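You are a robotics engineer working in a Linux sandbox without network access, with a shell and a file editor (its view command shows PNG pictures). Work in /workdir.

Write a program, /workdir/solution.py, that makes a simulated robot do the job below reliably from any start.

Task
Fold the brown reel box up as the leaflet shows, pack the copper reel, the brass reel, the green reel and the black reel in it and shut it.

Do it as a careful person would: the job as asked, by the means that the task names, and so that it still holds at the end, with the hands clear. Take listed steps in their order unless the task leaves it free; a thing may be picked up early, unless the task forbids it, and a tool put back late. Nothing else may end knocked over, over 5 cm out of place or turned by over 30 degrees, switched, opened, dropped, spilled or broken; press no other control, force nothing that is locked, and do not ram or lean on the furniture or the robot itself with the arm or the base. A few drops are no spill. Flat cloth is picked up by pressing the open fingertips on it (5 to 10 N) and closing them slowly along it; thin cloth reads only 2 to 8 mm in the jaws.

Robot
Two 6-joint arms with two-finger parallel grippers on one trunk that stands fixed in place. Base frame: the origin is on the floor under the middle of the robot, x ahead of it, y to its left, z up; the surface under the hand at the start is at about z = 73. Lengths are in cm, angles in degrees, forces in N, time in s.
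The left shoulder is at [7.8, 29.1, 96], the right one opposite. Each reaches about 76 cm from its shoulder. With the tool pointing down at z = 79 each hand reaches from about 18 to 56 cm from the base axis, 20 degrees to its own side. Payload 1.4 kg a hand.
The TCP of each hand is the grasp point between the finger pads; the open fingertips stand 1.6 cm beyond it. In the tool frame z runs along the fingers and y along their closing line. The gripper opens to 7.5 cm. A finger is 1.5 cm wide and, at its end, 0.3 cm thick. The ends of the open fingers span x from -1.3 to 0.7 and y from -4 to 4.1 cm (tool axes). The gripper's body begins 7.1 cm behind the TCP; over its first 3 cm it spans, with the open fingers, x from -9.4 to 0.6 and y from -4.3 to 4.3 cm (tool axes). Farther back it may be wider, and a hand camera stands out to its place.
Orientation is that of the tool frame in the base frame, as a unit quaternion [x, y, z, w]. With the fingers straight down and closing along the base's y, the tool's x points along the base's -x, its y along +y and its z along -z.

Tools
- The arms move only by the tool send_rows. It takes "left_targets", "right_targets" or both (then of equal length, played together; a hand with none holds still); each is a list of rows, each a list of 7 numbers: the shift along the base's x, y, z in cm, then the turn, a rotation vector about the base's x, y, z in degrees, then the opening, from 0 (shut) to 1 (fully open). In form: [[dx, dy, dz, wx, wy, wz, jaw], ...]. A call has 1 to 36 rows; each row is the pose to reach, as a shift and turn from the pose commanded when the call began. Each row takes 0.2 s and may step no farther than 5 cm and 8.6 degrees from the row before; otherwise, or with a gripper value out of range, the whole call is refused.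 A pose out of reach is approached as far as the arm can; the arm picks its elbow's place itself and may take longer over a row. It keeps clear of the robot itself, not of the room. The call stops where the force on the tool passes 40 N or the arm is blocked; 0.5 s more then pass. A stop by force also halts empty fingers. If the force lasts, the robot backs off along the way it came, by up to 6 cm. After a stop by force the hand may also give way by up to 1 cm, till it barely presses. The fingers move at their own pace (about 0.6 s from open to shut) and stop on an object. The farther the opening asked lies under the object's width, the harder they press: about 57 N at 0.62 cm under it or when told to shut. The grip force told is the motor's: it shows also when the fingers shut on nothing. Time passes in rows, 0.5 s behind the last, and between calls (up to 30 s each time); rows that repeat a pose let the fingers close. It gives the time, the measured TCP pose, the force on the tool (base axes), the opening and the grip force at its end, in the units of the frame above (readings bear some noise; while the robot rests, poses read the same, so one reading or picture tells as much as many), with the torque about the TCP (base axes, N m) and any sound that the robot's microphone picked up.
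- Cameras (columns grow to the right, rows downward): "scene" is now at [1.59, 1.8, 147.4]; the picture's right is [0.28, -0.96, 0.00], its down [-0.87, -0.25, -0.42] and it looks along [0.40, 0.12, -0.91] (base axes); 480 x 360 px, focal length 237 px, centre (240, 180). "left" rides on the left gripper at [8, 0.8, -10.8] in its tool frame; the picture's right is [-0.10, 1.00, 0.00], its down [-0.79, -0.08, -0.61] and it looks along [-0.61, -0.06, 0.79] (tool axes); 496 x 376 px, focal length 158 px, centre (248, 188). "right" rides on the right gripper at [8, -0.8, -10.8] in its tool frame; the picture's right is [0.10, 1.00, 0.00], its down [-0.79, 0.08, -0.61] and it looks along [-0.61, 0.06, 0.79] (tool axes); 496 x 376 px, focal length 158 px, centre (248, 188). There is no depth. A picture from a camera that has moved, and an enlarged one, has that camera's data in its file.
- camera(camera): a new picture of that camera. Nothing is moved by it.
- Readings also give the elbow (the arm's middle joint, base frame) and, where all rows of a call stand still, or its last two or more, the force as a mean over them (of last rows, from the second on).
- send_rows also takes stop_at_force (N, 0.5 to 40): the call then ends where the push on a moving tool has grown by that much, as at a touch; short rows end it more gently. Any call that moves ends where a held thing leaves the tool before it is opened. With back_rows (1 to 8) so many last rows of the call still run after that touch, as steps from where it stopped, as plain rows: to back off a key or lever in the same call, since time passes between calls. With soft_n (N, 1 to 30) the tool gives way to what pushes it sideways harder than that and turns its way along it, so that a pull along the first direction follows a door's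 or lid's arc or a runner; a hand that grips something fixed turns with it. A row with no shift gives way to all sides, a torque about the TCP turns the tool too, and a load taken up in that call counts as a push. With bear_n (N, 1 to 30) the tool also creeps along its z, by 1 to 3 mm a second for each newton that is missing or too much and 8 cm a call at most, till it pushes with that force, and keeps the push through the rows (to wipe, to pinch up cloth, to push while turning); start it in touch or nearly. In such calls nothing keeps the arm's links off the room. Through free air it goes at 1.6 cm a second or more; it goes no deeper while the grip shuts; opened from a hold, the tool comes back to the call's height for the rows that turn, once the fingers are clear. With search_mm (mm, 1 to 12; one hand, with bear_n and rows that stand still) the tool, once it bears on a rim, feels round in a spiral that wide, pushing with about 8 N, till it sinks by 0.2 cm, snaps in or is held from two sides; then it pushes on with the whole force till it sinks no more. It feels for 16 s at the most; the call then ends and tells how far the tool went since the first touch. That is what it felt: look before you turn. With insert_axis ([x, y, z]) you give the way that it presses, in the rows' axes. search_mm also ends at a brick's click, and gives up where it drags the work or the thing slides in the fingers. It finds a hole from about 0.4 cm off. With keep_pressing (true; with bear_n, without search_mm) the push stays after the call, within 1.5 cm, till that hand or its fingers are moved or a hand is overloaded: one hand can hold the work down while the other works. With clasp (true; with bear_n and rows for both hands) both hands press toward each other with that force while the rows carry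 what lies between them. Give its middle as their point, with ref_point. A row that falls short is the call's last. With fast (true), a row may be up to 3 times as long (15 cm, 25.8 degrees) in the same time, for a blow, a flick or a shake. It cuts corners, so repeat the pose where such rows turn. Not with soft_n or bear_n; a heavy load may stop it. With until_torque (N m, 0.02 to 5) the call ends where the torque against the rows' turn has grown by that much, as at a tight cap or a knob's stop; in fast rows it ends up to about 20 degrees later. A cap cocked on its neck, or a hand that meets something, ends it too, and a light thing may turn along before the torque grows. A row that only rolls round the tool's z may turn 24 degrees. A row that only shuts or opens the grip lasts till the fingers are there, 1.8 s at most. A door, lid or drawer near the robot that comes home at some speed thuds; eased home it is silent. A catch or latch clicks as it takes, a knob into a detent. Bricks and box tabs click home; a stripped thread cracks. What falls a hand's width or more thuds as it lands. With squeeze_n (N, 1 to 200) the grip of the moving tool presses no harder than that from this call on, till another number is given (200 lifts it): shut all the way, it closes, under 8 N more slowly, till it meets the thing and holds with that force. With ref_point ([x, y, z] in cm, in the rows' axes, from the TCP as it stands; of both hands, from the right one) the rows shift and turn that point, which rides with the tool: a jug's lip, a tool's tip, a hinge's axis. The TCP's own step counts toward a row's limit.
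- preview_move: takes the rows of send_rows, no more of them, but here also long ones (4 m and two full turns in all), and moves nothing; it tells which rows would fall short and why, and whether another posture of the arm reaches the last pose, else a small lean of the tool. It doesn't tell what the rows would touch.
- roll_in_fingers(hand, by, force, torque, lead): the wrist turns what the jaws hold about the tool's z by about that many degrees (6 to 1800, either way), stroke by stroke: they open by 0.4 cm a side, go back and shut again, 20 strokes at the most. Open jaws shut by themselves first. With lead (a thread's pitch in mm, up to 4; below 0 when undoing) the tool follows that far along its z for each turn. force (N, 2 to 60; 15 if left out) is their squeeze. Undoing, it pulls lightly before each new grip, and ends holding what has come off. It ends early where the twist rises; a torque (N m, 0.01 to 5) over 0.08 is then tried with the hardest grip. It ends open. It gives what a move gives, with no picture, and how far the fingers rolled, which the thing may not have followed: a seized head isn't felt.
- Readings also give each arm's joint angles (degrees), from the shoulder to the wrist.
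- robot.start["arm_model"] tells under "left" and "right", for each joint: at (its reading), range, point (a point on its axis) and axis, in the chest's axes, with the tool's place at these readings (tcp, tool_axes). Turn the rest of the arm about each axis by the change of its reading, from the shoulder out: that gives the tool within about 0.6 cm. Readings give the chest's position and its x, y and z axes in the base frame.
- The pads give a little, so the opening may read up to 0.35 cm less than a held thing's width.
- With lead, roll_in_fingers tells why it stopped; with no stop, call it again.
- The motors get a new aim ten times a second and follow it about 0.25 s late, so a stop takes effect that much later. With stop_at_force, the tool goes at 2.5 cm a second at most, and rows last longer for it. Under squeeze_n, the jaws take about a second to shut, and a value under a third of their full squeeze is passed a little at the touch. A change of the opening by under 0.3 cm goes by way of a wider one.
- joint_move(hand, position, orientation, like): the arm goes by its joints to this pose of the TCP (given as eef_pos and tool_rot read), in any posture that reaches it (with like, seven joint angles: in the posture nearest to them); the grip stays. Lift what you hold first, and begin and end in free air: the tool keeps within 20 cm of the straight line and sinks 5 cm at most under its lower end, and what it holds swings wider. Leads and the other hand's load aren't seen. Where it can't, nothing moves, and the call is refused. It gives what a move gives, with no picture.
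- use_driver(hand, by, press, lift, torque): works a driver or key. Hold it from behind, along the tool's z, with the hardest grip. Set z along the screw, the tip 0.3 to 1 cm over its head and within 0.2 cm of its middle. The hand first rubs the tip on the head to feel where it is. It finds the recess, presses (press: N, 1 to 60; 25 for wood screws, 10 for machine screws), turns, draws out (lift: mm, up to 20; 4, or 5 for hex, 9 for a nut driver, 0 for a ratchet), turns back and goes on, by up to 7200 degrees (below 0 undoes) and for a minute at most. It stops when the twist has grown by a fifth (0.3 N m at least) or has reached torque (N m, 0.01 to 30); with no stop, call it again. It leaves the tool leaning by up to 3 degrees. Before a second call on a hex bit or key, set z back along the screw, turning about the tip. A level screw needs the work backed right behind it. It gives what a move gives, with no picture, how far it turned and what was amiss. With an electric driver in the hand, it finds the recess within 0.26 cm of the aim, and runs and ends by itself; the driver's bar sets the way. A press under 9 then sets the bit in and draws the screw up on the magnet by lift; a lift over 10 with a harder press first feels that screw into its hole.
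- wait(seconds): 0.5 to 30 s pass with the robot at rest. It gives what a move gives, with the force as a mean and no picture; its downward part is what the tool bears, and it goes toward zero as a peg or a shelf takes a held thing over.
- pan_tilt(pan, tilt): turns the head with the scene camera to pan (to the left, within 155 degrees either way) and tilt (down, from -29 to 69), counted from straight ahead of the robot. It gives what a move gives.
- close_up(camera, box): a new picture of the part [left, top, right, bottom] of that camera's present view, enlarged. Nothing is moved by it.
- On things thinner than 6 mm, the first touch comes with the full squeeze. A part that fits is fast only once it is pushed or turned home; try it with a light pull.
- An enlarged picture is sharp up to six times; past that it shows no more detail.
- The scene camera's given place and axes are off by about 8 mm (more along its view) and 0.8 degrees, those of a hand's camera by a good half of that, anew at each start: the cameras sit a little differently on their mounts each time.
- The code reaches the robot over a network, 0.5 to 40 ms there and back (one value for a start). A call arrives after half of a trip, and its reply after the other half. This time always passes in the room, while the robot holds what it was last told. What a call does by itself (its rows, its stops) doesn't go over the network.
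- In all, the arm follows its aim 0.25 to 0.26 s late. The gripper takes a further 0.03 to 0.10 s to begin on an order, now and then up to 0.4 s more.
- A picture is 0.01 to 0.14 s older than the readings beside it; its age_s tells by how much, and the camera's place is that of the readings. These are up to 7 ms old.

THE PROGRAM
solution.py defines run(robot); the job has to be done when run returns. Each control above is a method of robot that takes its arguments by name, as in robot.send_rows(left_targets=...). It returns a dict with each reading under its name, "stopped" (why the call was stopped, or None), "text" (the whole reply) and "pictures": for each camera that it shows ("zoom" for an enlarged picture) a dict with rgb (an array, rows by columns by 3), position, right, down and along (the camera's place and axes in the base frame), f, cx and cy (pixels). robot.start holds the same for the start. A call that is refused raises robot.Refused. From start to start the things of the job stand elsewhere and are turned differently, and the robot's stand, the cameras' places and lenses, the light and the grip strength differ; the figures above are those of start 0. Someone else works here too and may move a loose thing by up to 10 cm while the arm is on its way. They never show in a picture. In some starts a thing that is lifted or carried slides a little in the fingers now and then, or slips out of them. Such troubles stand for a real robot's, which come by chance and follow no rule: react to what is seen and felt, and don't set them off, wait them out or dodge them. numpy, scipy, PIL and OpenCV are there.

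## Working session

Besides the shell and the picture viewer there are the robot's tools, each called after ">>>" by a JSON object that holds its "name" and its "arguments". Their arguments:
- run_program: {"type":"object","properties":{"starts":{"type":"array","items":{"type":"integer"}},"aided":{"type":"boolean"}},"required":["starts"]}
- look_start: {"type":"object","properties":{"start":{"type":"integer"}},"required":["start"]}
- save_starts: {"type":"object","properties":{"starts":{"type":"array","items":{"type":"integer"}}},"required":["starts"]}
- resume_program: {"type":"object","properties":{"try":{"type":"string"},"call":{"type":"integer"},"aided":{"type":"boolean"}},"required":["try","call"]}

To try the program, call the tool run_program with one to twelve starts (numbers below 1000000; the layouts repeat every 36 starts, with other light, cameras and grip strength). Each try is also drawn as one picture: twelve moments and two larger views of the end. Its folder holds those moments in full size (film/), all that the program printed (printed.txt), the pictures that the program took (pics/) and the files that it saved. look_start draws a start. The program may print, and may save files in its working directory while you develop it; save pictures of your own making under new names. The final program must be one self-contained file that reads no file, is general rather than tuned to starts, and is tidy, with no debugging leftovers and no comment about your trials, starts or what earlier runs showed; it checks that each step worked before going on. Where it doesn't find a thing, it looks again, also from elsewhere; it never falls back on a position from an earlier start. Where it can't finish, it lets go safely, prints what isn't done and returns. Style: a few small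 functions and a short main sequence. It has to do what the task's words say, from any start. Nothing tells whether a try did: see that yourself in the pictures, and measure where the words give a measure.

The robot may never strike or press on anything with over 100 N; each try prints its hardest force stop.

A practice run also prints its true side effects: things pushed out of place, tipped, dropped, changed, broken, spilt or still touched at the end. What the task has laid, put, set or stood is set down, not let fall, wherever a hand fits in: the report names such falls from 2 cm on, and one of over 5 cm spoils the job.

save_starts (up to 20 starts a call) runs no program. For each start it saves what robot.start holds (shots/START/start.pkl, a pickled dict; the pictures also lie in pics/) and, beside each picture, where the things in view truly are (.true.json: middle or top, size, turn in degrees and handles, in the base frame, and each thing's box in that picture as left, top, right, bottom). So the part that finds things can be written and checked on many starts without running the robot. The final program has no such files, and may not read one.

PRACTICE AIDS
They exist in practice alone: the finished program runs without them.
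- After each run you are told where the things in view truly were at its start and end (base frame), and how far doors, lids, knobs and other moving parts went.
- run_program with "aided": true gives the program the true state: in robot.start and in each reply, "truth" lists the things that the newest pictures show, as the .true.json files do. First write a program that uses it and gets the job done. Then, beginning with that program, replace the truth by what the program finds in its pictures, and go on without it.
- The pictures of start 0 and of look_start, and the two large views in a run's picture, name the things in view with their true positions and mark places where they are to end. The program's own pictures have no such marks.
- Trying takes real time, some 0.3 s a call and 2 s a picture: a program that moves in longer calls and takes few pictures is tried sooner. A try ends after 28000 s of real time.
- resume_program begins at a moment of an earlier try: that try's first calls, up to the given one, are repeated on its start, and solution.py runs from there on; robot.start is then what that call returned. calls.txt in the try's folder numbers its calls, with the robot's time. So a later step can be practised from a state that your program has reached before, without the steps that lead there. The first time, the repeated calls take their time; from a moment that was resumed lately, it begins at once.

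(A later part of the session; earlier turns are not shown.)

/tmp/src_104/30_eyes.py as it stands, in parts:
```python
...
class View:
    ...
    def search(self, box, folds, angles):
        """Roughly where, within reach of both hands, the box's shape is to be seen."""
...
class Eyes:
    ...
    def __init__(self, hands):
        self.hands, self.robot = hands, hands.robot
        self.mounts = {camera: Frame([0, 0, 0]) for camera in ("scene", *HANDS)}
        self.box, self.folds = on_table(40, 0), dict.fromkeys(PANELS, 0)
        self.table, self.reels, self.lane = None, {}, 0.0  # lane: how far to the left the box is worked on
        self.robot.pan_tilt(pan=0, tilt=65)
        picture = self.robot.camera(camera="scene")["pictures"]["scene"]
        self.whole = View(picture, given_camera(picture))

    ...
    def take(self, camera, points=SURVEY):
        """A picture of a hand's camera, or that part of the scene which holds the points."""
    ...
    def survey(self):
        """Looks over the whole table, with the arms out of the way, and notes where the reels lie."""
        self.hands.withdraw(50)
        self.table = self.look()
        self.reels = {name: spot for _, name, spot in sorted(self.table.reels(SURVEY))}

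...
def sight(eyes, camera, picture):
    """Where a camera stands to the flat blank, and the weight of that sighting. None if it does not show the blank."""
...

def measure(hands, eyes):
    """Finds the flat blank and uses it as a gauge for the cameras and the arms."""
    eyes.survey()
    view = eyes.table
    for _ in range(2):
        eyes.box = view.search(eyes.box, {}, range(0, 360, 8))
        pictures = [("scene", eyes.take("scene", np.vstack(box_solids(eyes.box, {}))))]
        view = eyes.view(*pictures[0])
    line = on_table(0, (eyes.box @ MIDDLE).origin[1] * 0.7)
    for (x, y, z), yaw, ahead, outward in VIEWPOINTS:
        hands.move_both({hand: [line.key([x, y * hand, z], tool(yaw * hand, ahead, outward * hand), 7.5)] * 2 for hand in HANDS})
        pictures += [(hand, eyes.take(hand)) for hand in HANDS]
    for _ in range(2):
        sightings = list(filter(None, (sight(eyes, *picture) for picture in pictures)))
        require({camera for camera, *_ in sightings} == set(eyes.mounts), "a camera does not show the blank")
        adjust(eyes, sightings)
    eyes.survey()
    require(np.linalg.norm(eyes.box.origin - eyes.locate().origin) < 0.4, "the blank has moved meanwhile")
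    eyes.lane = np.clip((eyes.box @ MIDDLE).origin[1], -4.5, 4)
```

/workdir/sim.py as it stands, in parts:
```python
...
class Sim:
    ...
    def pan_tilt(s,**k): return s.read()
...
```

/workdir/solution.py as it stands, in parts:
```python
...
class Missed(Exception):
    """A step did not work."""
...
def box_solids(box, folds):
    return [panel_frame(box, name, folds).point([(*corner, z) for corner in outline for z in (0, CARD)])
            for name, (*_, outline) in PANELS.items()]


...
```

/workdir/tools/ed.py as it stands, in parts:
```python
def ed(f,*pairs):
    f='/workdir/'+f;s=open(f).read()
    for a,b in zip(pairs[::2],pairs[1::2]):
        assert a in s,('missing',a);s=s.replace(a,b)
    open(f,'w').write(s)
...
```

```bash
cd /workdir && cut -c1-190 runs/105_start414/log.txt | grep -v withdraw
```

```text
   reels co(34.5,-9.2,0.3):0.2 br(66.3,11.6,0.0):0.4 gr(31.8,-37.1,0.0):0.4 bl(41.9,16.2,0.0):0.2
   see pack_reel [0.98] err -0.0,0.0,-0.2 BW=44/nan FL=59/nan
   reels co(34.5,-9.2,0.3):0.2 br(66.3,11.6,0.0):0.4 gr(31.8,-37.1,0.0):0.4 bl(41.9,16.2,0.0):0.2
#208 pick_reel t=395 LS=90 LB=89 BW=42 LID=6 FL=50 LW=95 |l e-0.5,0.2,-1.2 F5 w7.44 
   hand sees NOTHING
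#210 pick_reel t=398 |l e-0.3,-0.0,-0.8 F4 w4.53/52 
#211 pick_reel t=400 |l F5 w4.53/52 
#212 set_aside t=402 LF=90 WT=88 IW=91 |l e1.7,-0.5,1.5 F3 w4.53/52 
!!! MISSED pack the brass reel test
#215 lower_reels t=406 |l e-0.6,0.2,-0.5 F1 w4.53/52 
   reels co(34.5,-9.2,0.3):0.2 br(55.8,12.7,0.0):0.2 gr(31.8,-37.1,0.0):0.4 bl(41.9,16.2,0.0):0.2
   see pack_reel [0.98] err -0.0,0.0,-0.2 BW=44/42 FL=59/50
#225 pick_reel t=422 |l F6 w7.44 
   hand sees brass 2.4 off 0.2
#227 pick_reel t=424 |l F2 w4.70/52 
#228 pick_reel t=426 |l e-0.5,0.2,-0.8 F2 w4.70/52 
#229 carry_in t=430 |l e-0.5,0.1,-0.4 F2 w4.70/52 
!!! MISSED pack the brass reel test
#232 lower_reels t=435 |l e-0.0,0.1,0.4 F5 w4.70/51 
   reels co(34.5,-9.1,0.3):0.1 br(38.3,-0.1,0.3):0.1 gr(31.8,-37.1,0.0):0.4 bl(41.9,16.2,0.0):0.2
   see pack_reel [0.99] err -0.1,-0.0,-0.4 BW=43/41 FL=59/50
== 13 (call 241) RS=89 RF=90 RB=88 RW=97 LS=89 LB=89 BW=41 LID=6 FL=50 LW=95 LF=90 WT=88 IW=91 FW=89
   reels co(34.5,-9.1,0.3):0.1 br(38.3,-0.1,0.3):0.1 gr(31.8,-37.1,0.0):0.4 bl(41.9,16.2,0.0):0.2
   see pack_reel [0.99] err -0.1,-0.0,-0.4 BW=43/41 FL=60/50
#245 pick_reel t=450 |r F3 w7.21 
   hand sees green 1.3 off 0.3
#247 pick_reel t=454 |r F1 w4.70/52 !!ik r [-19, 16, 147, 1, 79, -32] 3/0.0 
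#248 pick_reel t=455 |r F2 w4.70/52 
#249 carry_in t=458 |r e-0.5,-0.4,-0.4 F3 w4.69/52 
#250 put_reel t=460 |r F8 w4.69/51 
#251 put_reel t=463 |r F2 w5.45 
   reels co(34.6,-8.9,0.3):0.2 br(38.3,0.2,0.3):0.1 gr(38.5,-6.0,0.3):0.1 bl(41.9,16.2,0.0):0.2
   see pack_reel [0.99] err -0.1,-0.0,-0.4 BW=43/41 FL=60/50
== 14 (call 255) RS=89 RF=90 RB=88 RW=97 LS=89 LB=89 BW=41 LID=6 FL=50 LW=95 LF=90 WT=88 IW=91 FW=89
```

```bash
cd /workdir && PYTHONPATH=tools python3 - <<'E'
from ed import *
ed('src/30_eyes.py',
'''        self.table, self.reels, self.lane = None, {}, 0.0  # lane: how far to the left the box is worked on
        self.robot.pan_tilt(pan=0, tilt=65)
''','''        self.reels, self.lane = {}, 0.0  # lane: how far to the left the box is worked on
        self.whole = self.table = None   # the head's whole view, and its last one of the table

    def turn_head(self, pan, tilt):
        self.robot.pan_tilt(pan=pan, tilt=tilt)
''',
'''def measure(hands, eyes):
    """Finds the flat blank and uses it as a gauge for the cameras and the arms."""
    eyes.survey()
    view = eyes.table
    for _ in range(2):
        eyes.box = view.search(eyes.box, {}, range(0, 360, 8))
        pictures = [("scene", eyes.take("scene", np.vstack(box_solids(eyes.box, {}))))]
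        view = eyes.view(*pictures[0])
''','''def find_blank(eyes):
    """Gives a close picture of the flat blank; the head turns this way and that till it is seen."""
    for pan, tilt in ((0, 65), (20, 58), (-20, 58)):
        eyes.turn_head(pan, tilt)
        eyes.survey()
        view = eyes.table
        for _ in range(2):
            eyes.box = view.search(eyes.box, {}, range(0, 360, 8))
            picture = eyes.take("scene", np.vstack(box_solids(eyes.box, {})))
            view = eyes.view("scene", picture)
        if sight(eyes, "scene", picture):
            return picture
    raise Missed("the blank is not to be seen")


def measure(hands, eyes):
    """Uses the flat blank as a gauge for the cameras and the arms."""
    pictures = [("scene", find_blank(eyes))]
''')
E
python3 tools/mk2.py all; python3 -m pyflakes solution.py 2>/dev/null | head -3; cat dev/all.py
```

```text
def run(robot): print(steps(robot,tries=3),steps.misses)
```

>>> {"name": "run_program", "arguments": {"starts": [1000,1001,1002,1010,1013,1017,1033,1045,1058,1059,1077,1086]}}

```text
start 1000: the program ran to its end; ended at 516 s after 269 calls; force stops 0; side effects: none; picture: runs/106_start1000/film.png
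truly, at the start (base frame, cm): brown reel box middle [32.2, -4.1, 73.1], turned -56.0 degrees; copper reel middle [26.0, -33.2, 74.0], turned 6.0 degrees; brown reel box inside top [32.4, -4.0, 73.3], turned -56.0 degrees; brass reel middle [35.1, 22.9, 74.0], turned -139.0 degrees; green reel middle [49.5, -21.1, 74.0], turned -134.0 degrees; black reel middle [56.4, 17.3, 74.0], turned 165.0 degrees; brown reel box right front ear middle [31.2, -19.0, 73.1], turned to -0.0 degrees (shut 90.0, open 0.0); brown reel box right side middle [38.9, -13.8, 73.1], turned to 0.0 degrees (shut 90.0, open 0.0); brown reel box front wall middle [24.6, -9.3, 73.1], turned to -0.0 degrees (shut 90.0, open 0.0); brown reel box wall top middle [22.2, -11.0, 73.1], turned to -0.0 degrees (shut 90.0, open 0.0); brown reel box left back ear middle [33.2, 10.7, 73.1], turned to 0.0 degrees (shut 90.0, open 0.0); brown reel box right back ear middle [46.4, -8.6, 73.1], turned to 0.0 degrees (shut 90.0, open 0.0); brown reel box inner wall middle [19.9, -12.6, 73.1], turned to -0.0 degrees (shut 90.0, open 0.0); brown reel box left side middle [25.6, 5.5, 73.1], turned to 0.0 degrees (shut 90.0, open 0.0); brown reel box left lid wing middle [41.3, 14.9, 73.1], turned to 0.0 degrees (shut 90.0, open 0.0); brown reel box back wall middle [39.9, 1.1, 73.1], turned to -0.0 degrees (shut 90.0, open 0.0)
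truly, at the end (base frame, cm): brown reel box middle [35.9, -2.3, 73.1], turned 7.0 degrees; black reel middle [34.7, -4.3, 74.3], turned -99.0 degrees; wire guide middle [33.5, -62.5, 74.8], turned -90.0 degrees; clamp bar middle [26.5, -67.0, 73.6], turned 0.0 degrees; wire guide middle [33.5, -68.0, 74.8], turned -90.0 degrees; slide block middle [48.0, -38.5, 73.8], turned 0.0 degrees; axle pin middle [34.4, -74.5, 76.3], turned -90.0 degrees; axle pin middle [38.2, -74.5, 76.3], turned -90.0 degrees; steel thumb nut middle [26.5, -75.5, 73.7], turned -90.0 degrees; axle pin middle [42.0, -74.5, 76.3], turned -90.0 degrees; pin rack middle [42.0, -74.5, 74.3], turned -90.0 degrees; axle pin middle [45.8, -74.5, 76.3], turned -90.0 degrees; axle pin middle [49.6, -74.5, 76.3], turned -90.0 degrees; grooved roller middle [33.0, -82.5, 73.7], turned -90.0 degrees; grooved roller middle [41.6, -82.5, 73.7], turned -90.0 degrees; grooved roller middle [50.2, -82.5, 73.7], turned -90.0 degrees
truly, parts that move: brown reel box right front ear turns from 90 (shut) to 0 (open) degrees: -0 at the start, -28.6 to 142 on the way, 89.6 at the end; brown reel box right side turns from 90 (shut) to 0 (open) degrees: 0 at the start, 0 to 147.1 on the way, 89.7 at the end; brown reel box front wall turns from 90 (shut) to 0 (open) degrees: -0 at the start, -0 to 90.4 on the way, 89.4 at the end; brown reel box wall top turns from 90 (shut) to 0 (open) degrees: -0 at the start, -0 to 91.4 on the way, 86.3 at the end; brown reel box left back ear turns from 90 (shut) to 0 (open) degrees: 0 at the start, -16.2 to 153.1 on the way, 89.5 at the end; brown reel box right back ear turns from 90 (shut) to 0 (open) degrees: 0 at the start, -28.5 to 152.6 on the way, 89.5 at the end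; brown reel box inner wall turns from 90 (shut) to 0 (open) degrees: -0 at the start, -0 to 110.5 on the way, 92.9 at the end; brown reel box left side turns from 90 (shut) to 0 (open) degrees: 0 at the start, 0 to 142.1 on the way, 89.1 at the end
True []

start 1001: the program ran to its end; ended at 530 s after 288 calls; force stops 0; side effects: none; picture: runs/106_start1001/film.png
truly, at the start (base frame, cm): brown reel box middle [30.9, -12.8, 73.1], turned -82.0 degrees; copper reel middle [21.6, -33.0, 74.0], turned -81.0 degrees; brown reel box inside top [31.1, -12.7, 73.3], turned -82.0 degrees; brass reel middle [51.9, 12.5, 74.0], turned 102.0 degrees; green reel middle [42.2, -32.8, 74.0], turned 31.0 degrees; black reel middle [43.2, 13.9, 74.0], turned -96.0 degrees; brown reel box left side middle [29.3, -1.1, 73.1], turned to 0.0 degrees (shut 90.0, open 0.0); brown reel box left front ear middle [20.2, -2.4, 73.1], turned to -0.0 degrees (shut 90.0, open 0.0); brown reel box left back ear middle [38.4, 0.1, 73.1], turned to 0.0 degrees (shut 90.0, open 0.0); brown reel box front wall middle [21.8, -14.0, 73.1], turned to -0.0 degrees (shut 90.0, open 0.0); brown reel box right side middle [32.5, -24.4, 73.1], turned to 0.0 degrees (shut 90.0, open 0.0); brown reel box back wall middle [40.1, -11.5, 73.1], turned to -0.0 degrees (shut 90.0, open 0.0); brown reel box right front ear middle [23.3, -25.6, 73.1], turned to -0.0 degrees (shut 90.0, open 0.0); brown reel box wall top middle [18.9, -14.4, 73.1], turned to -0.0 degrees (shut 90.0, open 0.0); brown reel box left lid wing middle [47.6, 0.2, 73.1], turned to 0.0 degrees (shut 90.0, open 0.0); brown reel box inner wall middle [16.1, -14.8, 73.1], turned to -0.0 degrees (shut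 90.0, open 0.0)
truly, at the end (base frame, cm): brown reel box middle [36.1, -2.8, 73.1], turned 7.0 degrees; copper reel middle [40.9, -4.3, 74.3], turned -44.0 degrees; brown reel box inside top [36.1, -2.6, 73.3], turned 7.0 degrees; brass reel middle [31.3, -0.3, 74.3], turned -162.0 degrees; green reel middle [37.1, 0.5, 74.3], turned 127.0 degrees; black reel middle [34.8, -5.0, 74.3], turned 0.0 degrees; slide block middle [43.0, -43.5, 73.8], turned 0.0 degrees; wire guide middle [28.5, -67.5, 74.8], turned -90.0 degrees; wire guide middle [28.5, -73.0, 74.8], turned -90.0 degrees; clamp bar middle [21.5, -72.0, 73.6], turned 0.0 degrees; axle pin middle [29.4, -79.5, 76.3], turned -90.0 degrees; axle pin middle [33.2, -79.5, 76.3], turned -90.0 degrees; axle pin middle [37.0, -79.5, 76.3], turned -90.0 degrees; pin rack middle [37.0, -79.5, 74.3], turned -90.0 degrees; axle pin middle [40.8, -79.5, 76.3], turned -90.0 degrees; steel thumb nut middle [21.5, -80.5, 73.7], turned -90.0 degrees
truly, parts that move: brown reel box left side turns from 90 (shut) to 0 (open) degrees: 0 at the start, 0 to 146 on the way, 90.3 at the end; brown reel box left front ear turns from 90 (shut) to 0 (open) degrees: -0 at the start, -26.8 to 137.2 on the way, 89.6 at the end; brown reel box left back ear turns from 90 (shut) to 0 (open) degrees: 0 at the start, -26.8 to 152.6 on the way, 89.5 at the end; brown reel box front wall turns from 90 (shut) to 0 (open) degrees: -0 at the start, -0 to 90.4 on the way, 89.5 at the end; brown reel box right side turns from 90 (shut) to 0 (open) degrees: 0 at the start, 0 to 144.3 on the way, 89.1 at the end; brown reel box back wall turns from 90 (shut) to 0 (open) degrees: -0 at the start, -2.4 to 90.5 on the way, 87.4 at the end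; brown reel box right front ear turns from 90 (shut) to 0 (open) degrees: -0 at the start, -22.2 to 143.4 on the way, 89.6 at the end; brown reel box wall top turns from 90 (shut) to 0 (open) degrees: -0 at the start, -0 to 89.7 on the way, 84.3 at the end
True []

start 1002: the program ran to its end; ended at 517 s after 272 calls; force stops 0; side effects: none; picture: runs/106_start1002/film.png
truly, at the start (base frame, cm): brown reel box middle [34.5, -3.0, 73.1], turned -59.0 degrees; copper reel middle [50.8, -21.8, 74.0], turned -117.0 degrees; brown reel box inside top [34.7, -3.0, 73.3], turned -59.0 degrees; brass reel middle [24.9, 23.0, 74.0], turned -25.0 degrees; green reel middle [29.2, -30.8, 74.0], turned 121.0 degrees; black reel middle [43.0, 21.2, 74.0], turned -160.0 degrees; brown reel box right front ear middle [32.6, -17.8, 73.1], turned to -0.0 degrees (shut 90.0, open 0.0); brown reel box left back ear middle [36.4, 11.7, 73.1], turned to 0.0 degrees (shut 90.0, open 0.0); brown reel box right side middle [40.5, -13.1, 73.1], turned to 0.0 degrees (shut 90.0, open 0.0); brown reel box left lid wing middle [44.8, 15.4, 73.1], turned to 0.0 degrees (shut 90.0, open 0.0); brown reel box left side middle [28.5, 7.0, 73.1], turned to 0.0 degrees (shut 90.0, open 0.0); brown reel box front wall middle [26.6, -7.8, 73.1], turned to -0.0 degrees (shut 90.0, open 0.0); brown reel box wall top middle [24.1, -9.3, 73.1], turned to -0.0 degrees (shut 90.0, open 0.0); brown reel box right back ear middle [48.4, -8.4, 73.1], turned to 0.0 degrees (shut 90.0, open 0.0); brown reel box inner wall middle [21.7, -10.7, 73.1], turned to -0.0 degrees (shut 90.0, open 0.0); brown reel box back wall middle [42.4, 1.7, 73.1], turned to -0.0 degrees (shut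 90.0, open 0.0)
truly, at the end (base frame, cm): brown reel box middle [36.1, -2.0, 73.1], turned 8.0 degrees; brass reel middle [31.3, 0.2, 74.3], turned 147.0 degrees; green reel middle [37.2, 0.9, 74.3], turned 175.0 degrees; black reel middle [34.9, -3.9, 74.3], turned -62.0 degrees; wire guide middle [28.5, -62.5, 74.8], turned -90.0 degrees; wire guide middle [28.5, -68.0, 74.8], turned -90.0 degrees; slide block middle [43.0, -38.5, 73.8], turned 0.0 degrees; clamp bar middle [21.5, -67.0, 73.6], turned 0.0 degrees; axle pin middle [29.4, -74.5, 76.3], turned -90.0 degrees; axle pin middle [33.2, -74.5, 76.3], turned -90.0 degrees; axle pin middle [37.0, -74.5, 76.3], turned -90.0 degrees; pin rack middle [37.0, -74.5, 74.3], turned -90.0 degrees; axle pin middle [40.8, -74.5, 76.3], turned -90.0 degrees; steel thumb nut middle [21.5, -75.5, 73.7], turned -90.0 degrees; axle pin middle [44.6, -74.5, 76.3], turned -90.0 degrees; grooved roller middle [28.0, -82.5, 73.7], turned -90.0 degrees
truly, parts that move: brown reel box right front ear turns from 90 (shut) to 0 (open) degrees: -0 at the start, -27.9 to 141.9 on the way, 89.6 at the end; brown reel box left back ear turns from 90 (shut) to 0 (open) degrees: 0 at the start, -14.1 to 152.8 on the way, 91.3 at the end; brown reel box right side turns from 90 (shut) to 0 (open) degrees: 0 at the start, 0 to 146.8 on the way, 89.6 at the end; brown reel box left lid wing turns from 90 (shut) to 0 (open) degrees: 0 at the start, 0 to 170.3 on the way, 96 at the end; brown reel box left side turns from 90 (shut) to 0 (open) degrees: 0 at the start, 0 to 141.4 on the way, 89.2 at the end; brown reel box front wall turns from 90 (shut) to 0 (open) degrees: -0 at the start, -0 to 90.4 on the way, 89.5 at the end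; brown reel box wall top turns from 90 (shut) to 0 (open) degrees: -0 at the start, -0 to 91.4 on the way, 86.2 at the end; brown reel box right back ear turns from 90 (shut) to 0 (open) degrees: 0 at the start, -27.9 to 150.8 on the way, 89.5 at the end
True []

start 1010: the program ran to its end; ended at 500 s after 262 calls; force stops 0; side effects: none; picture: runs/106_start1010/film.png
truly, at the start (base frame, cm): brown reel box middle [40.5, -13.8, 73.1], turned -62.0 degrees; copper reel middle [37.1, -37.6, 74.0], turned 97.0 degrees; brown reel box inside top [40.6, -13.7, 73.3], turned -62.0 degrees; brass reel middle [40.4, 14.5, 74.0], turned 12.0 degrees; green reel middle [48.2, -37.4, 74.0], turned -89.0 degrees; black reel middle [29.8, 12.8, 74.0], turned -148.0 degrees; brown reel box inner wall middle [27.3, -20.9, 73.1], turned to -0.0 degrees (shut 90.0, open 0.0); brown reel box wall top middle [29.8, -19.5, 73.1], turned to -0.0 degrees (shut 90.0, open 0.0); brown reel box left side middle [35.0, -3.5, 73.1], turned to 0.0 degrees (shut 90.0, open 0.0); brown reel box right front ear middle [37.8, -28.5, 73.1], turned to -0.0 degrees (shut 90.0, open 0.0); brown reel box front wall middle [32.3, -18.2, 73.1], turned to -0.0 degrees (shut 90.0, open 0.0); brown reel box left front ear middle [26.8, -7.8, 73.1], turned to -0.0 degrees (shut 90.0, open 0.0); brown reel box left back ear middle [43.1, 0.8, 73.1], turned to 0.0 degrees (shut 90.0, open 0.0); brown reel box right side middle [46.0, -24.2, 73.1], turned to 0.0 degrees (shut 90.0, open 0.0); brown reel box back wall middle [48.6, -9.5, 73.1], turned to -0.0 degrees (shut 90.0, open 0.0); brown reel box left lid wing middle [51.6, 4.1, 73.1], turned to 0.0 degrees (shut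 90.0, open 0.0)
truly, at the end (base frame, cm): brown reel box middle [36.1, -2.9, 73.1], turned 8.0 degrees; black reel middle [35.0, -4.4, 74.3], turned -5.0 degrees; slide block middle [48.0, -48.5, 73.8], turned 0.0 degrees; wire guide middle [33.5, -72.5, 74.8], turned -90.0 degrees; clamp bar middle [26.5, -77.0, 73.6], turned 0.0 degrees; wire guide middle [33.5, -78.0, 74.8], turned -90.0 degrees; axle pin middle [34.4, -84.5, 76.3], turned -90.0 degrees; axle pin middle [38.2, -84.5, 76.3], turned -90.0 degrees; steel thumb nut middle [26.5, -85.5, 73.7], turned -90.0 degrees; axle pin middle [42.0, -84.5, 76.3], turned -90.0 degrees; pin rack middle [42.0, -84.5, 74.3], turned -90.0 degrees; axle pin middle [45.8, -84.5, 76.3], turned -90.0 degrees; axle pin middle [49.6, -84.5, 76.3], turned -90.0 degrees; brown reel box wall top middle [37.1, -9.2, 78.3], turned to 88.4 degrees (shut 90.0, open 0.0); brown reel box front wall middle [37.1, -9.5, 75.7], turned to 89.4 degrees (shut 90.0, open 0.0)
truly, parts that move: brown reel box inner wall turns from 90 (shut) to 0 (open) degrees: -0 at the start, -0 to 108.1 on the way, 90.9 at the end; brown reel box wall top turns from 90 (shut) to 0 (open) degrees: -0 at the start, -0 to 92.5 on the way, 88.4 at the end; brown reel box left side turns from 90 (shut) to 0 (open) degrees: 0 at the start, -0.1 to 145.6 on the way, 89.4 at the end; brown reel box right front ear turns from 90 (shut) to 0 (open) degrees: -0 at the start, -12.1 to 141.8 on the way, 89.6 at the end; brown reel box front wall turns from 90 (shut) to 0 (open) degrees: -0 at the start, -0 to 90.3 on the way, 89.4 at the end; brown reel box left front ear turns from 90 (shut) to 0 (open) degrees: -0 at the start, -25.8 to 139.9 on the way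, 89.6 at the end; brown reel box left back ear turns from 90 (shut) to 0 (open) degrees: 0 at the start, -25.8 to 151.9 on the way, 89.4 at the end; brown reel box right side turns from 90 (shut) to 0 (open) degrees: 0 at the start, 0 to 140.4 on the way, 89.2 at the end
True []

start 1013: the program ran to its end; ended at 538 s after 285 calls; force stops 0; side effects: none; picture: runs/106_start1013/film.png
truly, at the start (base frame, cm): brown reel box middle [41.9, -16.9, 73.1], turned -102.0 degrees; copper reel middle [39.0, -39.4, 74.0], turned 65.0 degrees; brown reel box inside top [42.1, -17.0, 73.3], turned -102.0 degrees; brass reel middle [40.5, 11.3, 74.0], turned -147.0 degrees; green reel middle [55.1, -35.7, 74.0], turned -66.0 degrees; black reel middle [65.2, 13.7, 74.0], turned -25.0 degrees; brown reel box right front ear middle [30.4, -26.5, 73.1], turned to -0.0 degrees (shut 90.0, open 0.0); brown reel box front wall middle [32.9, -15.0, 73.1], turned to -0.0 degrees (shut 90.0, open 0.0); brown reel box right side middle [39.5, -28.4, 73.1], turned to 0.0 degrees (shut 90.0, open 0.0); brown reel box wall top middle [30.0, -14.4, 73.1], turned to -0.0 degrees (shut 90.0, open 0.0); brown reel box inner wall middle [27.3, -13.8, 73.1], turned to -0.0 degrees (shut 90.0, open 0.0); brown reel box right back ear middle [48.5, -30.3, 73.1], turned to 0.0 degrees (shut 90.0, open 0.0); brown reel box back wall middle [50.9, -18.8, 73.1], turned to -0.0 degrees (shut 90.0, open 0.0); brown reel box left front ear middle [35.3, -3.6, 73.1], turned to -0.0 degrees (shut 90.0, open 0.0); brown reel box left side middle [44.3, -5.5, 73.1], turned to 0.0 degrees (shut 90.0, open 0.0); brown reel box right lid wing middle [57.5, -31.1, 73.1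], turned to 0.0 degrees (shut 90.0, open 0.0)
truly, at the end (base frame, cm): brown reel box middle [36.0, -2.5, 73.1], turned 7.0 degrees; black reel middle [34.8, -4.1, 74.3], turned 71.0 degrees; wire guide middle [38.5, -72.5, 74.8], turned -90.0 degrees; slide block middle [53.0, -48.5, 73.8], turned 0.0 degrees; clamp bar middle [31.5, -77.0, 73.6], turned 0.0 degrees; wire guide middle [38.5, -78.0, 74.8], turned -90.0 degrees; axle pin middle [39.4, -84.5, 76.3], turned -90.0 degrees; steel thumb nut middle [31.5, -85.5, 73.7], turned -90.0 degrees; axle pin middle [43.2, -84.5, 76.3], turned -90.0 degrees; axle pin middle [47.0, -84.5, 76.3], turned -90.0 degrees; pin rack middle [47.0, -84.5, 74.3], turned -90.0 degrees; axle pin middle [50.8, -84.5, 76.3], turned -90.0 degrees; brown reel box wall top middle [36.9, -8.8, 78.3], turned to 84.6 degrees (shut 90.0, open 0.0); brown reel box front wall middle [36.9, -9.1, 75.7], turned to 89.4 degrees (shut 90.0, open 0.0)
truly, parts that move: brown reel box right front ear turns from 90 (shut) to 0 (open) degrees: -0 at the start, -26.9 to 142.5 on the way, 89.6 at the end; brown reel box front wall turns from 90 (shut) to 0 (open) degrees: -0 at the start, -0 to 90.3 on the way, 89.4 at the end; brown reel box right side turns from 90 (shut) to 0 (open) degrees: 0 at the start, 0 to 145.9 on the way, 89 at the end; brown reel box wall top turns from 90 (shut) to 0 (open) degrees: -0 at the start, -0 to 90.3 on the way, 84.6 at the end; brown reel box inner wall turns from 90 (shut) to 0 (open) degrees: -0 at the start, -0 to 109.1 on the way, 94.6 at the end; brown reel box right back ear turns from 90 (shut) to 0 (open) degrees: 0 at the start, -26.8 to 149.4 on the way, 89.4 at the end; brown reel box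 back wall turns from 90 (shut) to 0 (open) degrees: -0 at the start, -4.5 to 90.5 on the way, 87.6 at the end; brown reel box left front ear turns from 90 (shut) to 0 (open) degrees: -0 at the start, -16.4 to 137.5 on the way, 89.6 at the end
True []

start 1017: the program ran to its end; ended at 492 s after 256 calls; force stops 0; side effects: none; picture: runs/106_start1017/film.png
truly, at the start (base frame, cm): brown reel box middle [43.2, 2.5, 73.1], turned -65.0 degrees; copper reel middle [32.5, -26.4, 74.0], turned -74.0 degrees; brown reel box inside top [43.4, 2.5, 73.3], turned -65.0 degrees; brass reel middle [33.9, 27.1, 74.0], turned -16.0 degrees; green reel middle [52.4, -17.7, 74.0], turned 27.0 degrees; black reel middle [69.5, 23.3, 74.0], turned -130.0 degrees; brown reel box left side middle [38.3, 13.1, 73.1], turned to 0.0 degrees (shut 90.0, open 0.0); brown reel box inner wall middle [29.6, -3.8, 73.1], turned to -0.0 degrees (shut 90.0, open 0.0); brown reel box left front ear middle [29.9, 9.2, 73.1], turned to -0.0 degrees (shut 90.0, open 0.0); brown reel box right front ear middle [39.7, -12.0, 73.1], turned to -0.0 degrees (shut 90.0, open 0.0); brown reel box wall top middle [32.2, -2.6, 73.1], turned to -0.0 degrees (shut 90.0, open 0.0); brown reel box left back ear middle [46.7, 16.9, 73.1], turned to 0.0 degrees (shut 90.0, open 0.0); brown reel box front wall middle [34.8, -1.4, 73.1], turned to -0.0 degrees (shut 90.0, open 0.0); brown reel box right side middle [48.1, -8.2, 73.1], turned to 0.0 degrees (shut 90.0, open 0.0); brown reel box back wall middle [51.6, 6.3, 73.1], turned to -0.0 degrees (shut 90.0, open 0.0); brown reel box left lid wing middle [55.4, 19.7, 73.1], turned to 0.0 degrees (shut 90.0, open 0.0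)
truly, at the end (base frame, cm): black reel middle [35.0, -3.5, 74.3], turned -34.0 degrees; clamp bar middle [36.5, -62.0, 73.6], turned 0.0 degrees; wire guide middle [43.5, -57.5, 74.8], turned -90.0 degrees; wire guide middle [43.5, -63.0, 74.8], turned -90.0 degrees; steel thumb nut middle [36.5, -70.5, 73.7], turned -90.0 degrees; axle pin middle [44.4, -69.5, 76.3], turned -90.0 degrees; axle pin middle [48.2, -69.5, 76.3], turned -90.0 degrees; pin rack middle [52.0, -69.5, 74.3], turned -90.0 degrees; grooved roller middle [43.0, -77.5, 73.7], turned -90.0 degrees; slide block middle [58.0, -33.5, 73.8], turned 0.0 degrees; grooved roller middle [51.6, -77.5, 73.7], turned -90.0 degrees; grooved roller middle [47.3, -84.1, 73.7], turned -90.0 degrees
truly, parts that move: brown reel box left side turns from 90 (shut) to 0 (open) degrees: 0 at the start, 0 to 142.8 on the way, 89.1 at the end; brown reel box inner wall turns from 90 (shut) to 0 (open) degrees: -0 at the start, -0 to 110.2 on the way, 92.9 at the end; brown reel box left front ear turns from 90 (shut) to 0 (open) degrees: -0 at the start, -18.2 to 140.6 on the way, 89.6 at the end; brown reel box right front ear turns from 90 (shut) to 0 (open) degrees: -0 at the start, -30.4 to 139.9 on the way, 89.6 at the end; brown reel box wall top turns from 90 (shut) to 0 (open) degrees: -0 at the start, -0 to 92.1 on the way, 87.5 at the end; brown reel box left back ear turns from 90 (shut) to 0 (open) degrees: 0 at the start, -18.1 to 152.8 on the way, 90 at the end; brown reel box front wall turns from 90 (shut) to 0 (open) degrees: -0 at the start, -0 to 90.3 on the way, 89.5 at the end; brown reel box right side turns from 90 (shut) to 0 (open) degrees: 0 at the start, 0 to 147.5 on the way, 89.3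 at the end
True []

start 1033: the program ran to its end; ended at 522 s after 270 calls; force stops 0; side effects: none; picture: runs/106_start1033/film.png
truly, at the start (base frame, cm): brown reel box middle [40.7, 1.8, 73.1], turned -117.0 degrees; copper reel middle [41.2, -24.7, 74.0], turned -121.0 degrees; brown reel box inside top [40.8, 1.7, 73.3], turned -117.0 degrees; brass reel middle [32.7, 19.4, 74.0], turned 17.0 degrees; green reel middle [23.6, -29.4, 74.0], turned -75.0 degrees; black reel middle [60.2, 19.0, 74.0], turned 97.0 degrees; brown reel box inner wall middle [27.3, 8.5, 73.1], turned to -0.0 degrees (shut 90.0, open 0.0); brown reel box wall top middle [29.9, 7.3, 73.1], turned to -0.0 degrees (shut 90.0, open 0.0); brown reel box left front ear middle [37.7, 16.4, 73.1], turned to -0.0 degrees (shut 90.0, open 0.0); brown reel box front wall middle [32.4, 6.0, 73.1], turned to -0.0 degrees (shut 90.0, open 0.0); brown reel box left side middle [46.0, 12.2, 73.1], turned to 0.0 degrees (shut 90.0, open 0.0); brown reel box right front ear middle [27.1, -4.5, 73.1], turned to -0.0 degrees (shut 90.0, open 0.0); brown reel box right side middle [35.4, -8.7, 73.1], turned to 0.0 degrees (shut 90.0, open 0.0); brown reel box right back ear middle [43.6, -12.8, 73.1], turned to 0.0 degrees (shut 90.0, open 0.0); brown reel box left back ear middle [54.1, 8.1, 73.1], turned to 0.0 degrees (shut 90.0, open 0.0); brown reel box back wall middle [48.9, -2.4, 73.1], turned to -0.0 degrees (shut 90.0, open 0.0)
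truly, at the end (base frame, cm): brown reel box middle [36.0, -2.7, 73.1], turned 7.0 degrees; black reel middle [34.8, -4.5, 74.3], turned -165.0 degrees; wire guide middle [33.5, -62.5, 74.8], turned -90.0 degrees; clamp bar middle [26.5, -67.0, 73.6], turned 0.0 degrees; wire guide middle [33.5, -68.0, 74.8], turned -90.0 degrees; slide block middle [48.0, -38.5, 73.8], turned 0.0 degrees; axle pin middle [34.4, -74.5, 76.3], turned -90.0 degrees; axle pin middle [38.2, -74.5, 76.3], turned -90.0 degrees; steel thumb nut middle [26.5, -75.5, 73.7], turned -90.0 degrees; axle pin middle [42.0, -74.5, 76.3], turned -90.0 degrees; pin rack middle [42.0, -74.5, 74.3], turned -90.0 degrees; axle pin middle [45.8, -74.5, 76.3], turned -90.0 degrees; axle pin middle [49.6, -74.5, 76.3], turned -90.0 degrees; grooved roller middle [33.0, -82.5, 73.7], turned -90.0 degrees; grooved roller middle [41.6, -82.5, 73.7], turned -90.0 degrees; grooved roller middle [50.2, -82.5, 73.7], turned -90.0 degrees
truly, parts that move: brown reel box inner wall turns from 90 (shut) to 0 (open) degrees: -0 at the start, -0 to 110.1 on the way, 93 at the end; brown reel box wall top turns from 90 (shut) to 0 (open) degrees: -0 at the start, -0.1 to 90.9 on the way, 86.3 at the end; brown reel box left front ear turns from 90 (shut) to 0 (open) degrees: -0 at the start, -24.8 to 141.7 on the way, 89.6 at the end; brown reel box front wall turns from 90 (shut) to 0 (open) degrees: -0 at the start, -0 to 90.4 on the way, 89.4 at the end; brown reel box left side turns from 90 (shut) to 0 (open) degrees: 0 at the start, 0 to 145.3 on the way, 89.6 at the end; brown reel box right front ear turns from 90 (shut) to 0 (open) degrees: -0 at the start, -33.6 to 140.4 on the way, 89.6 at the end;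 brown reel box right side turns from 90 (shut) to 0 (open) degrees: 0 at the start, -0.1 to 148.2 on the way, 89.8 at the end; brown reel box right back ear turns from 90 (shut) to 0 (open) degrees: 0 at the start, -33.5 to 152.6 on the way, 89.4 at the end
True []

start 1045: the program ran to its end; ended at 454 s after 236 calls; force stops 0; side effects: none; picture: runs/106_start1045/film.png
truly, at the start (base frame, cm): brown reel box middle [34.8, -6.3, 73.1], turned -92.0 degrees; copper reel middle [27.8, -29.1, 74.0], turned -62.0 degrees; brown reel box inside top [35.0, -6.3, 73.3], turned -92.0 degrees; brass reel middle [39.2, 15.6, 74.0], turned -68.0 degrees; green reel middle [38.9, -30.7, 74.0], turned -145.0 degrees; black reel middle [53.7, 18.6, 74.0], turned -95.0 degrees; brown reel box right side middle [34.4, -18.0, 73.1], turned to 0.0 degrees (shut 90.0, open 0.0); brown reel box right front ear middle [25.2, -17.7, 73.1], turned to -0.0 degrees (shut 90.0, open 0.0); brown reel box right back ear middle [43.6, -18.3, 73.1], turned to 0.0 degrees (shut 90.0, open 0.0); brown reel box front wall middle [25.6, -6.0, 73.1], turned to -0.0 degrees (shut 90.0, open 0.0); brown reel box back wall middle [44.0, -6.6, 73.1], turned to -0.0 degrees (shut 90.0, open 0.0); brown reel box wall top middle [22.7, -5.9, 73.1], turned to -0.0 degrees (shut 90.0, open 0.0); brown reel box right lid wing middle [52.7, -17.5, 73.1], turned to 0.0 degrees (shut 90.0, open 0.0); brown reel box inner wall middle [19.8, -5.8, 73.1], turned to -0.0 degrees (shut 90.0, open 0.0); brown reel box lid middle [52.7, -6.9, 73.1], turned to -0.0 degrees (shut 90.0, open 0.0); brown reel box left side middle [35.1, 5.4, 73.1], turned to 0.0 degrees (shut 90.0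, open 0.0)
truly, at the end (base frame, cm): brown reel box middle [36.2, -2.5, 73.1], turned 9.0 degrees; black reel middle [35.0, -4.5, 74.3], turned 2.0 degrees; wire guide middle [33.5, -67.5, 74.8], turned -90.0 degrees; slide block middle [48.0, -43.5, 73.8], turned 0.0 degrees; clamp bar middle [26.5, -72.0, 73.6], turned 0.0 degrees; wire guide middle [33.5, -73.0, 74.8], turned -90.0 degrees; axle pin middle [34.4, -79.5, 76.3], turned -90.0 degrees; axle pin middle [38.2, -79.5, 76.3], turned -90.0 degrees; steel thumb nut middle [26.5, -80.5, 73.7], turned -90.0 degrees; axle pin middle [42.0, -79.5, 76.3], turned -90.0 degrees; pin rack middle [42.0, -79.5, 74.3], turned -90.0 degrees; axle pin middle [45.8, -79.5, 76.3], turned -90.0 degrees; axle pin middle [49.6, -79.5, 76.3], turned -90.0 degrees; grooved roller middle [33.0, -87.5, 73.7], turned -90.0 degrees; grooved roller middle [41.6, -87.5, 73.7], turned -90.0 degrees; brown reel box wall top middle [37.1, -8.7, 78.3], turned to 85.1 degrees (shut 90.0, open 0.0)
truly, parts that move: brown reel box right side turns from 90 (shut) to 0 (open) degrees: 0 at the start, 0 to 143.9 on the way, 89.1 at the end; brown reel box right front ear turns from 90 (shut) to 0 (open) degrees: -0 at the start, -21 to 136.5 on the way, 89.6 at the end; brown reel box right back ear turns from 90 (shut) to 0 (open) degrees: 0 at the start, -21 to 152.9 on the way, 89.4 at the end; brown reel box front wall turns from 90 (shut) to 0 (open) degrees: -0 at the start, -0 to 90.4 on the way, 89.4 at the end; brown reel box back wall turns from 90 (shut) to 0 (open) degrees: -0 at the start, -3.3 to 90.5 on the way, 87.4 at the end; brown reel box wall top turns from 90 (shut) to 0 (open) degrees: -0 at the start, -0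 to 90.1 on the way, 85.1 at the end; brown reel box right lid wing turns from 90 (shut) to 0 (open) degrees: 0 at the start, 0 to 169.6 on the way, 95.8 at the end; brown reel box inner wall turns from 90 (shut) to 0 (open) degrees: -0 at the start, -0 to 111 on the way, 94.2 at the end
True []

start 1058: the program ran to its end; ended at 512 s after 264 calls; force stops 0; side effects: none; picture: runs/106_start1058/film.png
truly, at the start (base frame, cm): brown reel box middle [33.9, -2.8, 73.1], turned -93.0 degrees; copper reel middle [25.5, -20.6, 74.0], turned -168.0 degrees; brown reel box inside top [34.1, -2.8, 73.3], turned -93.0 degrees; brass reel middle [31.4, 18.9, 74.0], turned -160.0 degrees; green reel middle [37.7, -21.8, 74.0], turned -170.0 degrees; black reel middle [49.8, 19.7, 74.0], turned -74.0 degrees; brown reel box right side middle [33.3, -14.5, 73.1], turned to 0.0 degrees (shut 90.0, open 0.0); brown reel box right back ear middle [42.5, -14.9, 73.1], turned to 0.0 degrees (shut 90.0, open 0.0); brown reel box left side middle [34.5, 8.9, 73.1], turned to 0.0 degrees (shut 90.0, open 0.0); brown reel box right front ear middle [24.1, -14.0, 73.1], turned to -0.0 degrees (shut 90.0, open 0.0); brown reel box left front ear middle [25.2, 9.4, 73.1], turned to -0.0 degrees (shut 90.0, open 0.0); brown reel box left back ear middle [43.6, 8.4, 73.1], turned to 0.0 degrees (shut 90.0, open 0.0); brown reel box front wall middle [24.7, -2.3, 73.1], turned to -0.0 degrees (shut 90.0, open 0.0); brown reel box right lid wing middle [51.6, -14.3, 73.1], turned to 0.0 degrees (shut 90.0, open 0.0); brown reel box back wall middle [43.1, -3.3, 73.1], turned to -0.0 degrees (shut 90.0, open 0.0); brown reel box wall top middle [21.8,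 -2.2, 73.1], turned to -0.0 degrees (shut 90.0, open 0.0)
truly, at the end (base frame, cm): brown reel box middle [35.9, -2.8, 73.1], turned 8.0 degrees; black reel middle [34.8, -4.6, 74.3], turned 23.0 degrees; wire guide middle [33.5, -62.5, 74.8], turned -90.0 degrees; clamp bar middle [26.5, -67.0, 73.6], turned 0.0 degrees; wire guide middle [33.5, -68.0, 74.8], turned -90.0 degrees; slide block middle [48.0, -38.5, 73.8], turned 0.0 degrees; axle pin middle [34.4, -74.5, 76.3], turned -90.0 degrees; axle pin middle [38.2, -74.5, 76.3], turned -90.0 degrees; steel thumb nut middle [26.5, -75.5, 73.7], turned -90.0 degrees; axle pin middle [42.0, -74.5, 76.3], turned -90.0 degrees; pin rack middle [42.0, -74.5, 74.3], turned -90.0 degrees; axle pin middle [45.8, -74.5, 76.3], turned -90.0 degrees; axle pin middle [49.6, -74.5, 76.3], turned -90.0 degrees; grooved roller middle [33.0, -82.5, 73.7], turned -90.0 degrees; grooved roller middle [41.6, -82.5, 73.7], turned -90.0 degrees; grooved roller middle [50.2, -82.5, 73.7], turned -90.0 degrees
truly, parts that move: brown reel box right side turns from 90 (shut) to 0 (open) degrees: 0 at the start, 0 to 146.7 on the way, 89.8 at the end; brown reel box right back ear turns from 90 (shut) to 0 (open) degrees: 0 at the start, -27.9 to 152.6 on the way, 89.5 at the end; brown reel box left side turns from 90 (shut) to 0 (open) degrees: 0 at the start, 0 to 142.1 on the way, 89 at the end; brown reel box right front ear turns from 90 (shut) to 0 (open) degrees: -0 at the start, -27.9 to 137.8 on the way, 89.6 at the end; brown reel box left front ear turns from 90 (shut) to 0 (open) degrees: -0 at the start, -16 to 141 on the way, 89.6 at the end; brown reel box left back ear turns from 90 (shut) to 0 (open) degrees: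 0 at the start, -16 to 152.8 on the way, 89.4 at the end; brown reel box front wall turns from 90 (shut) to 0 (open) degrees: -0 at the start, -0 to 90.4 on the way, 89.4 at the end; brown reel box right lid wing turns from 90 (shut) to 0 (open) degrees: 0 at the start, 0 to 171.2 on the way, 96.9 at the end
True []

start 1059: the program ran to its end; ended at 536 s after 284 calls; force stops 0; side effects: none; picture: runs/106_start1059/film.png
truly, at the start (base frame, cm): brown reel box middle [28.3, 7.5, 73.1], turned -73.0 degrees; copper reel middle [27.1, -14.3, 74.0], turned -152.0 degrees; brown reel box inside top [28.4, 7.6, 73.3], turned -73.0 degrees; brass reel middle [37.5, 31.3, 74.0], turned -28.0 degrees; green reel middle [45.1, -12.1, 74.0], turned -75.0 degrees; black reel middle [26.1, 29.4, 74.0], turned -52.0 degrees; brown reel box left back ear middle [33.6, 21.4, 73.1], turned to 0.0 degrees (shut 90.0, open 0.0); brown reel box left side middle [24.8, 18.7, 73.1], turned to 0.0 degrees (shut 90.0, open 0.0); brown reel box left lid wing middle [42.6, 23.0, 73.1], turned to 0.0 degrees (shut 90.0, open 0.0); brown reel box right side middle [31.7, -3.7, 73.1], turned to 0.0 degrees (shut 90.0, open 0.0); brown reel box right front ear middle [22.8, -6.4, 73.1], turned to -0.0 degrees (shut 90.0, open 0.0); brown reel box back wall middle [37.1, 10.2, 73.1], turned to -0.0 degrees (shut 90.0, open 0.0); brown reel box front wall middle [19.4, 4.8, 73.1], turned to -0.0 degrees (shut 90.0, open 0.0); brown reel box right back ear middle [40.5, -1.0, 73.1], turned to 0.0 degrees (shut 90.0, open 0.0); brown reel box lid middle [45.4, 12.8, 73.1], turned to -0.0 degrees (shut 90.0, open 0.0); brown reel box wall top middle [16.7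, 4.0, 73.1], turned to -0.0 degrees (shut 90.0, open 0.0)
truly, at the end (base frame, cm): brown reel box middle [36.2, -1.2, 73.1], turned 7.0 degrees; copper reel middle [41.1, -2.8, 74.3], turned -114.0 degrees; brown reel box inside top [36.1, -1.0, 73.3], turned 7.0 degrees; green reel middle [37.4, 1.9, 74.3], turned 22.0 degrees; black reel middle [34.6, -3.8, 74.3], turned 106.0 degrees; wire guide middle [28.5, -52.5, 74.8], turned -90.0 degrees; wire guide middle [28.5, -58.0, 74.8], turned -90.0 degrees; clamp bar middle [21.5, -57.0, 73.6], turned 0.0 degrees; axle pin middle [29.4, -64.5, 76.3], turned -90.0 degrees; axle pin middle [33.2, -64.5, 76.3], turned -90.0 degrees; axle pin middle [37.0, -64.5, 76.3], turned -90.0 degrees; pin rack middle [37.0, -64.5, 74.3], turned -90.0 degrees; axle pin middle [40.8, -64.5, 76.3], turned -90.0 degrees; steel thumb nut middle [21.5, -65.5, 73.7], turned -90.0 degrees; grooved roller middle [28.0, -72.5, 73.7], turned -90.0 degrees; grooved roller middle [36.6, -72.5, 73.7], turned -90.0 degrees
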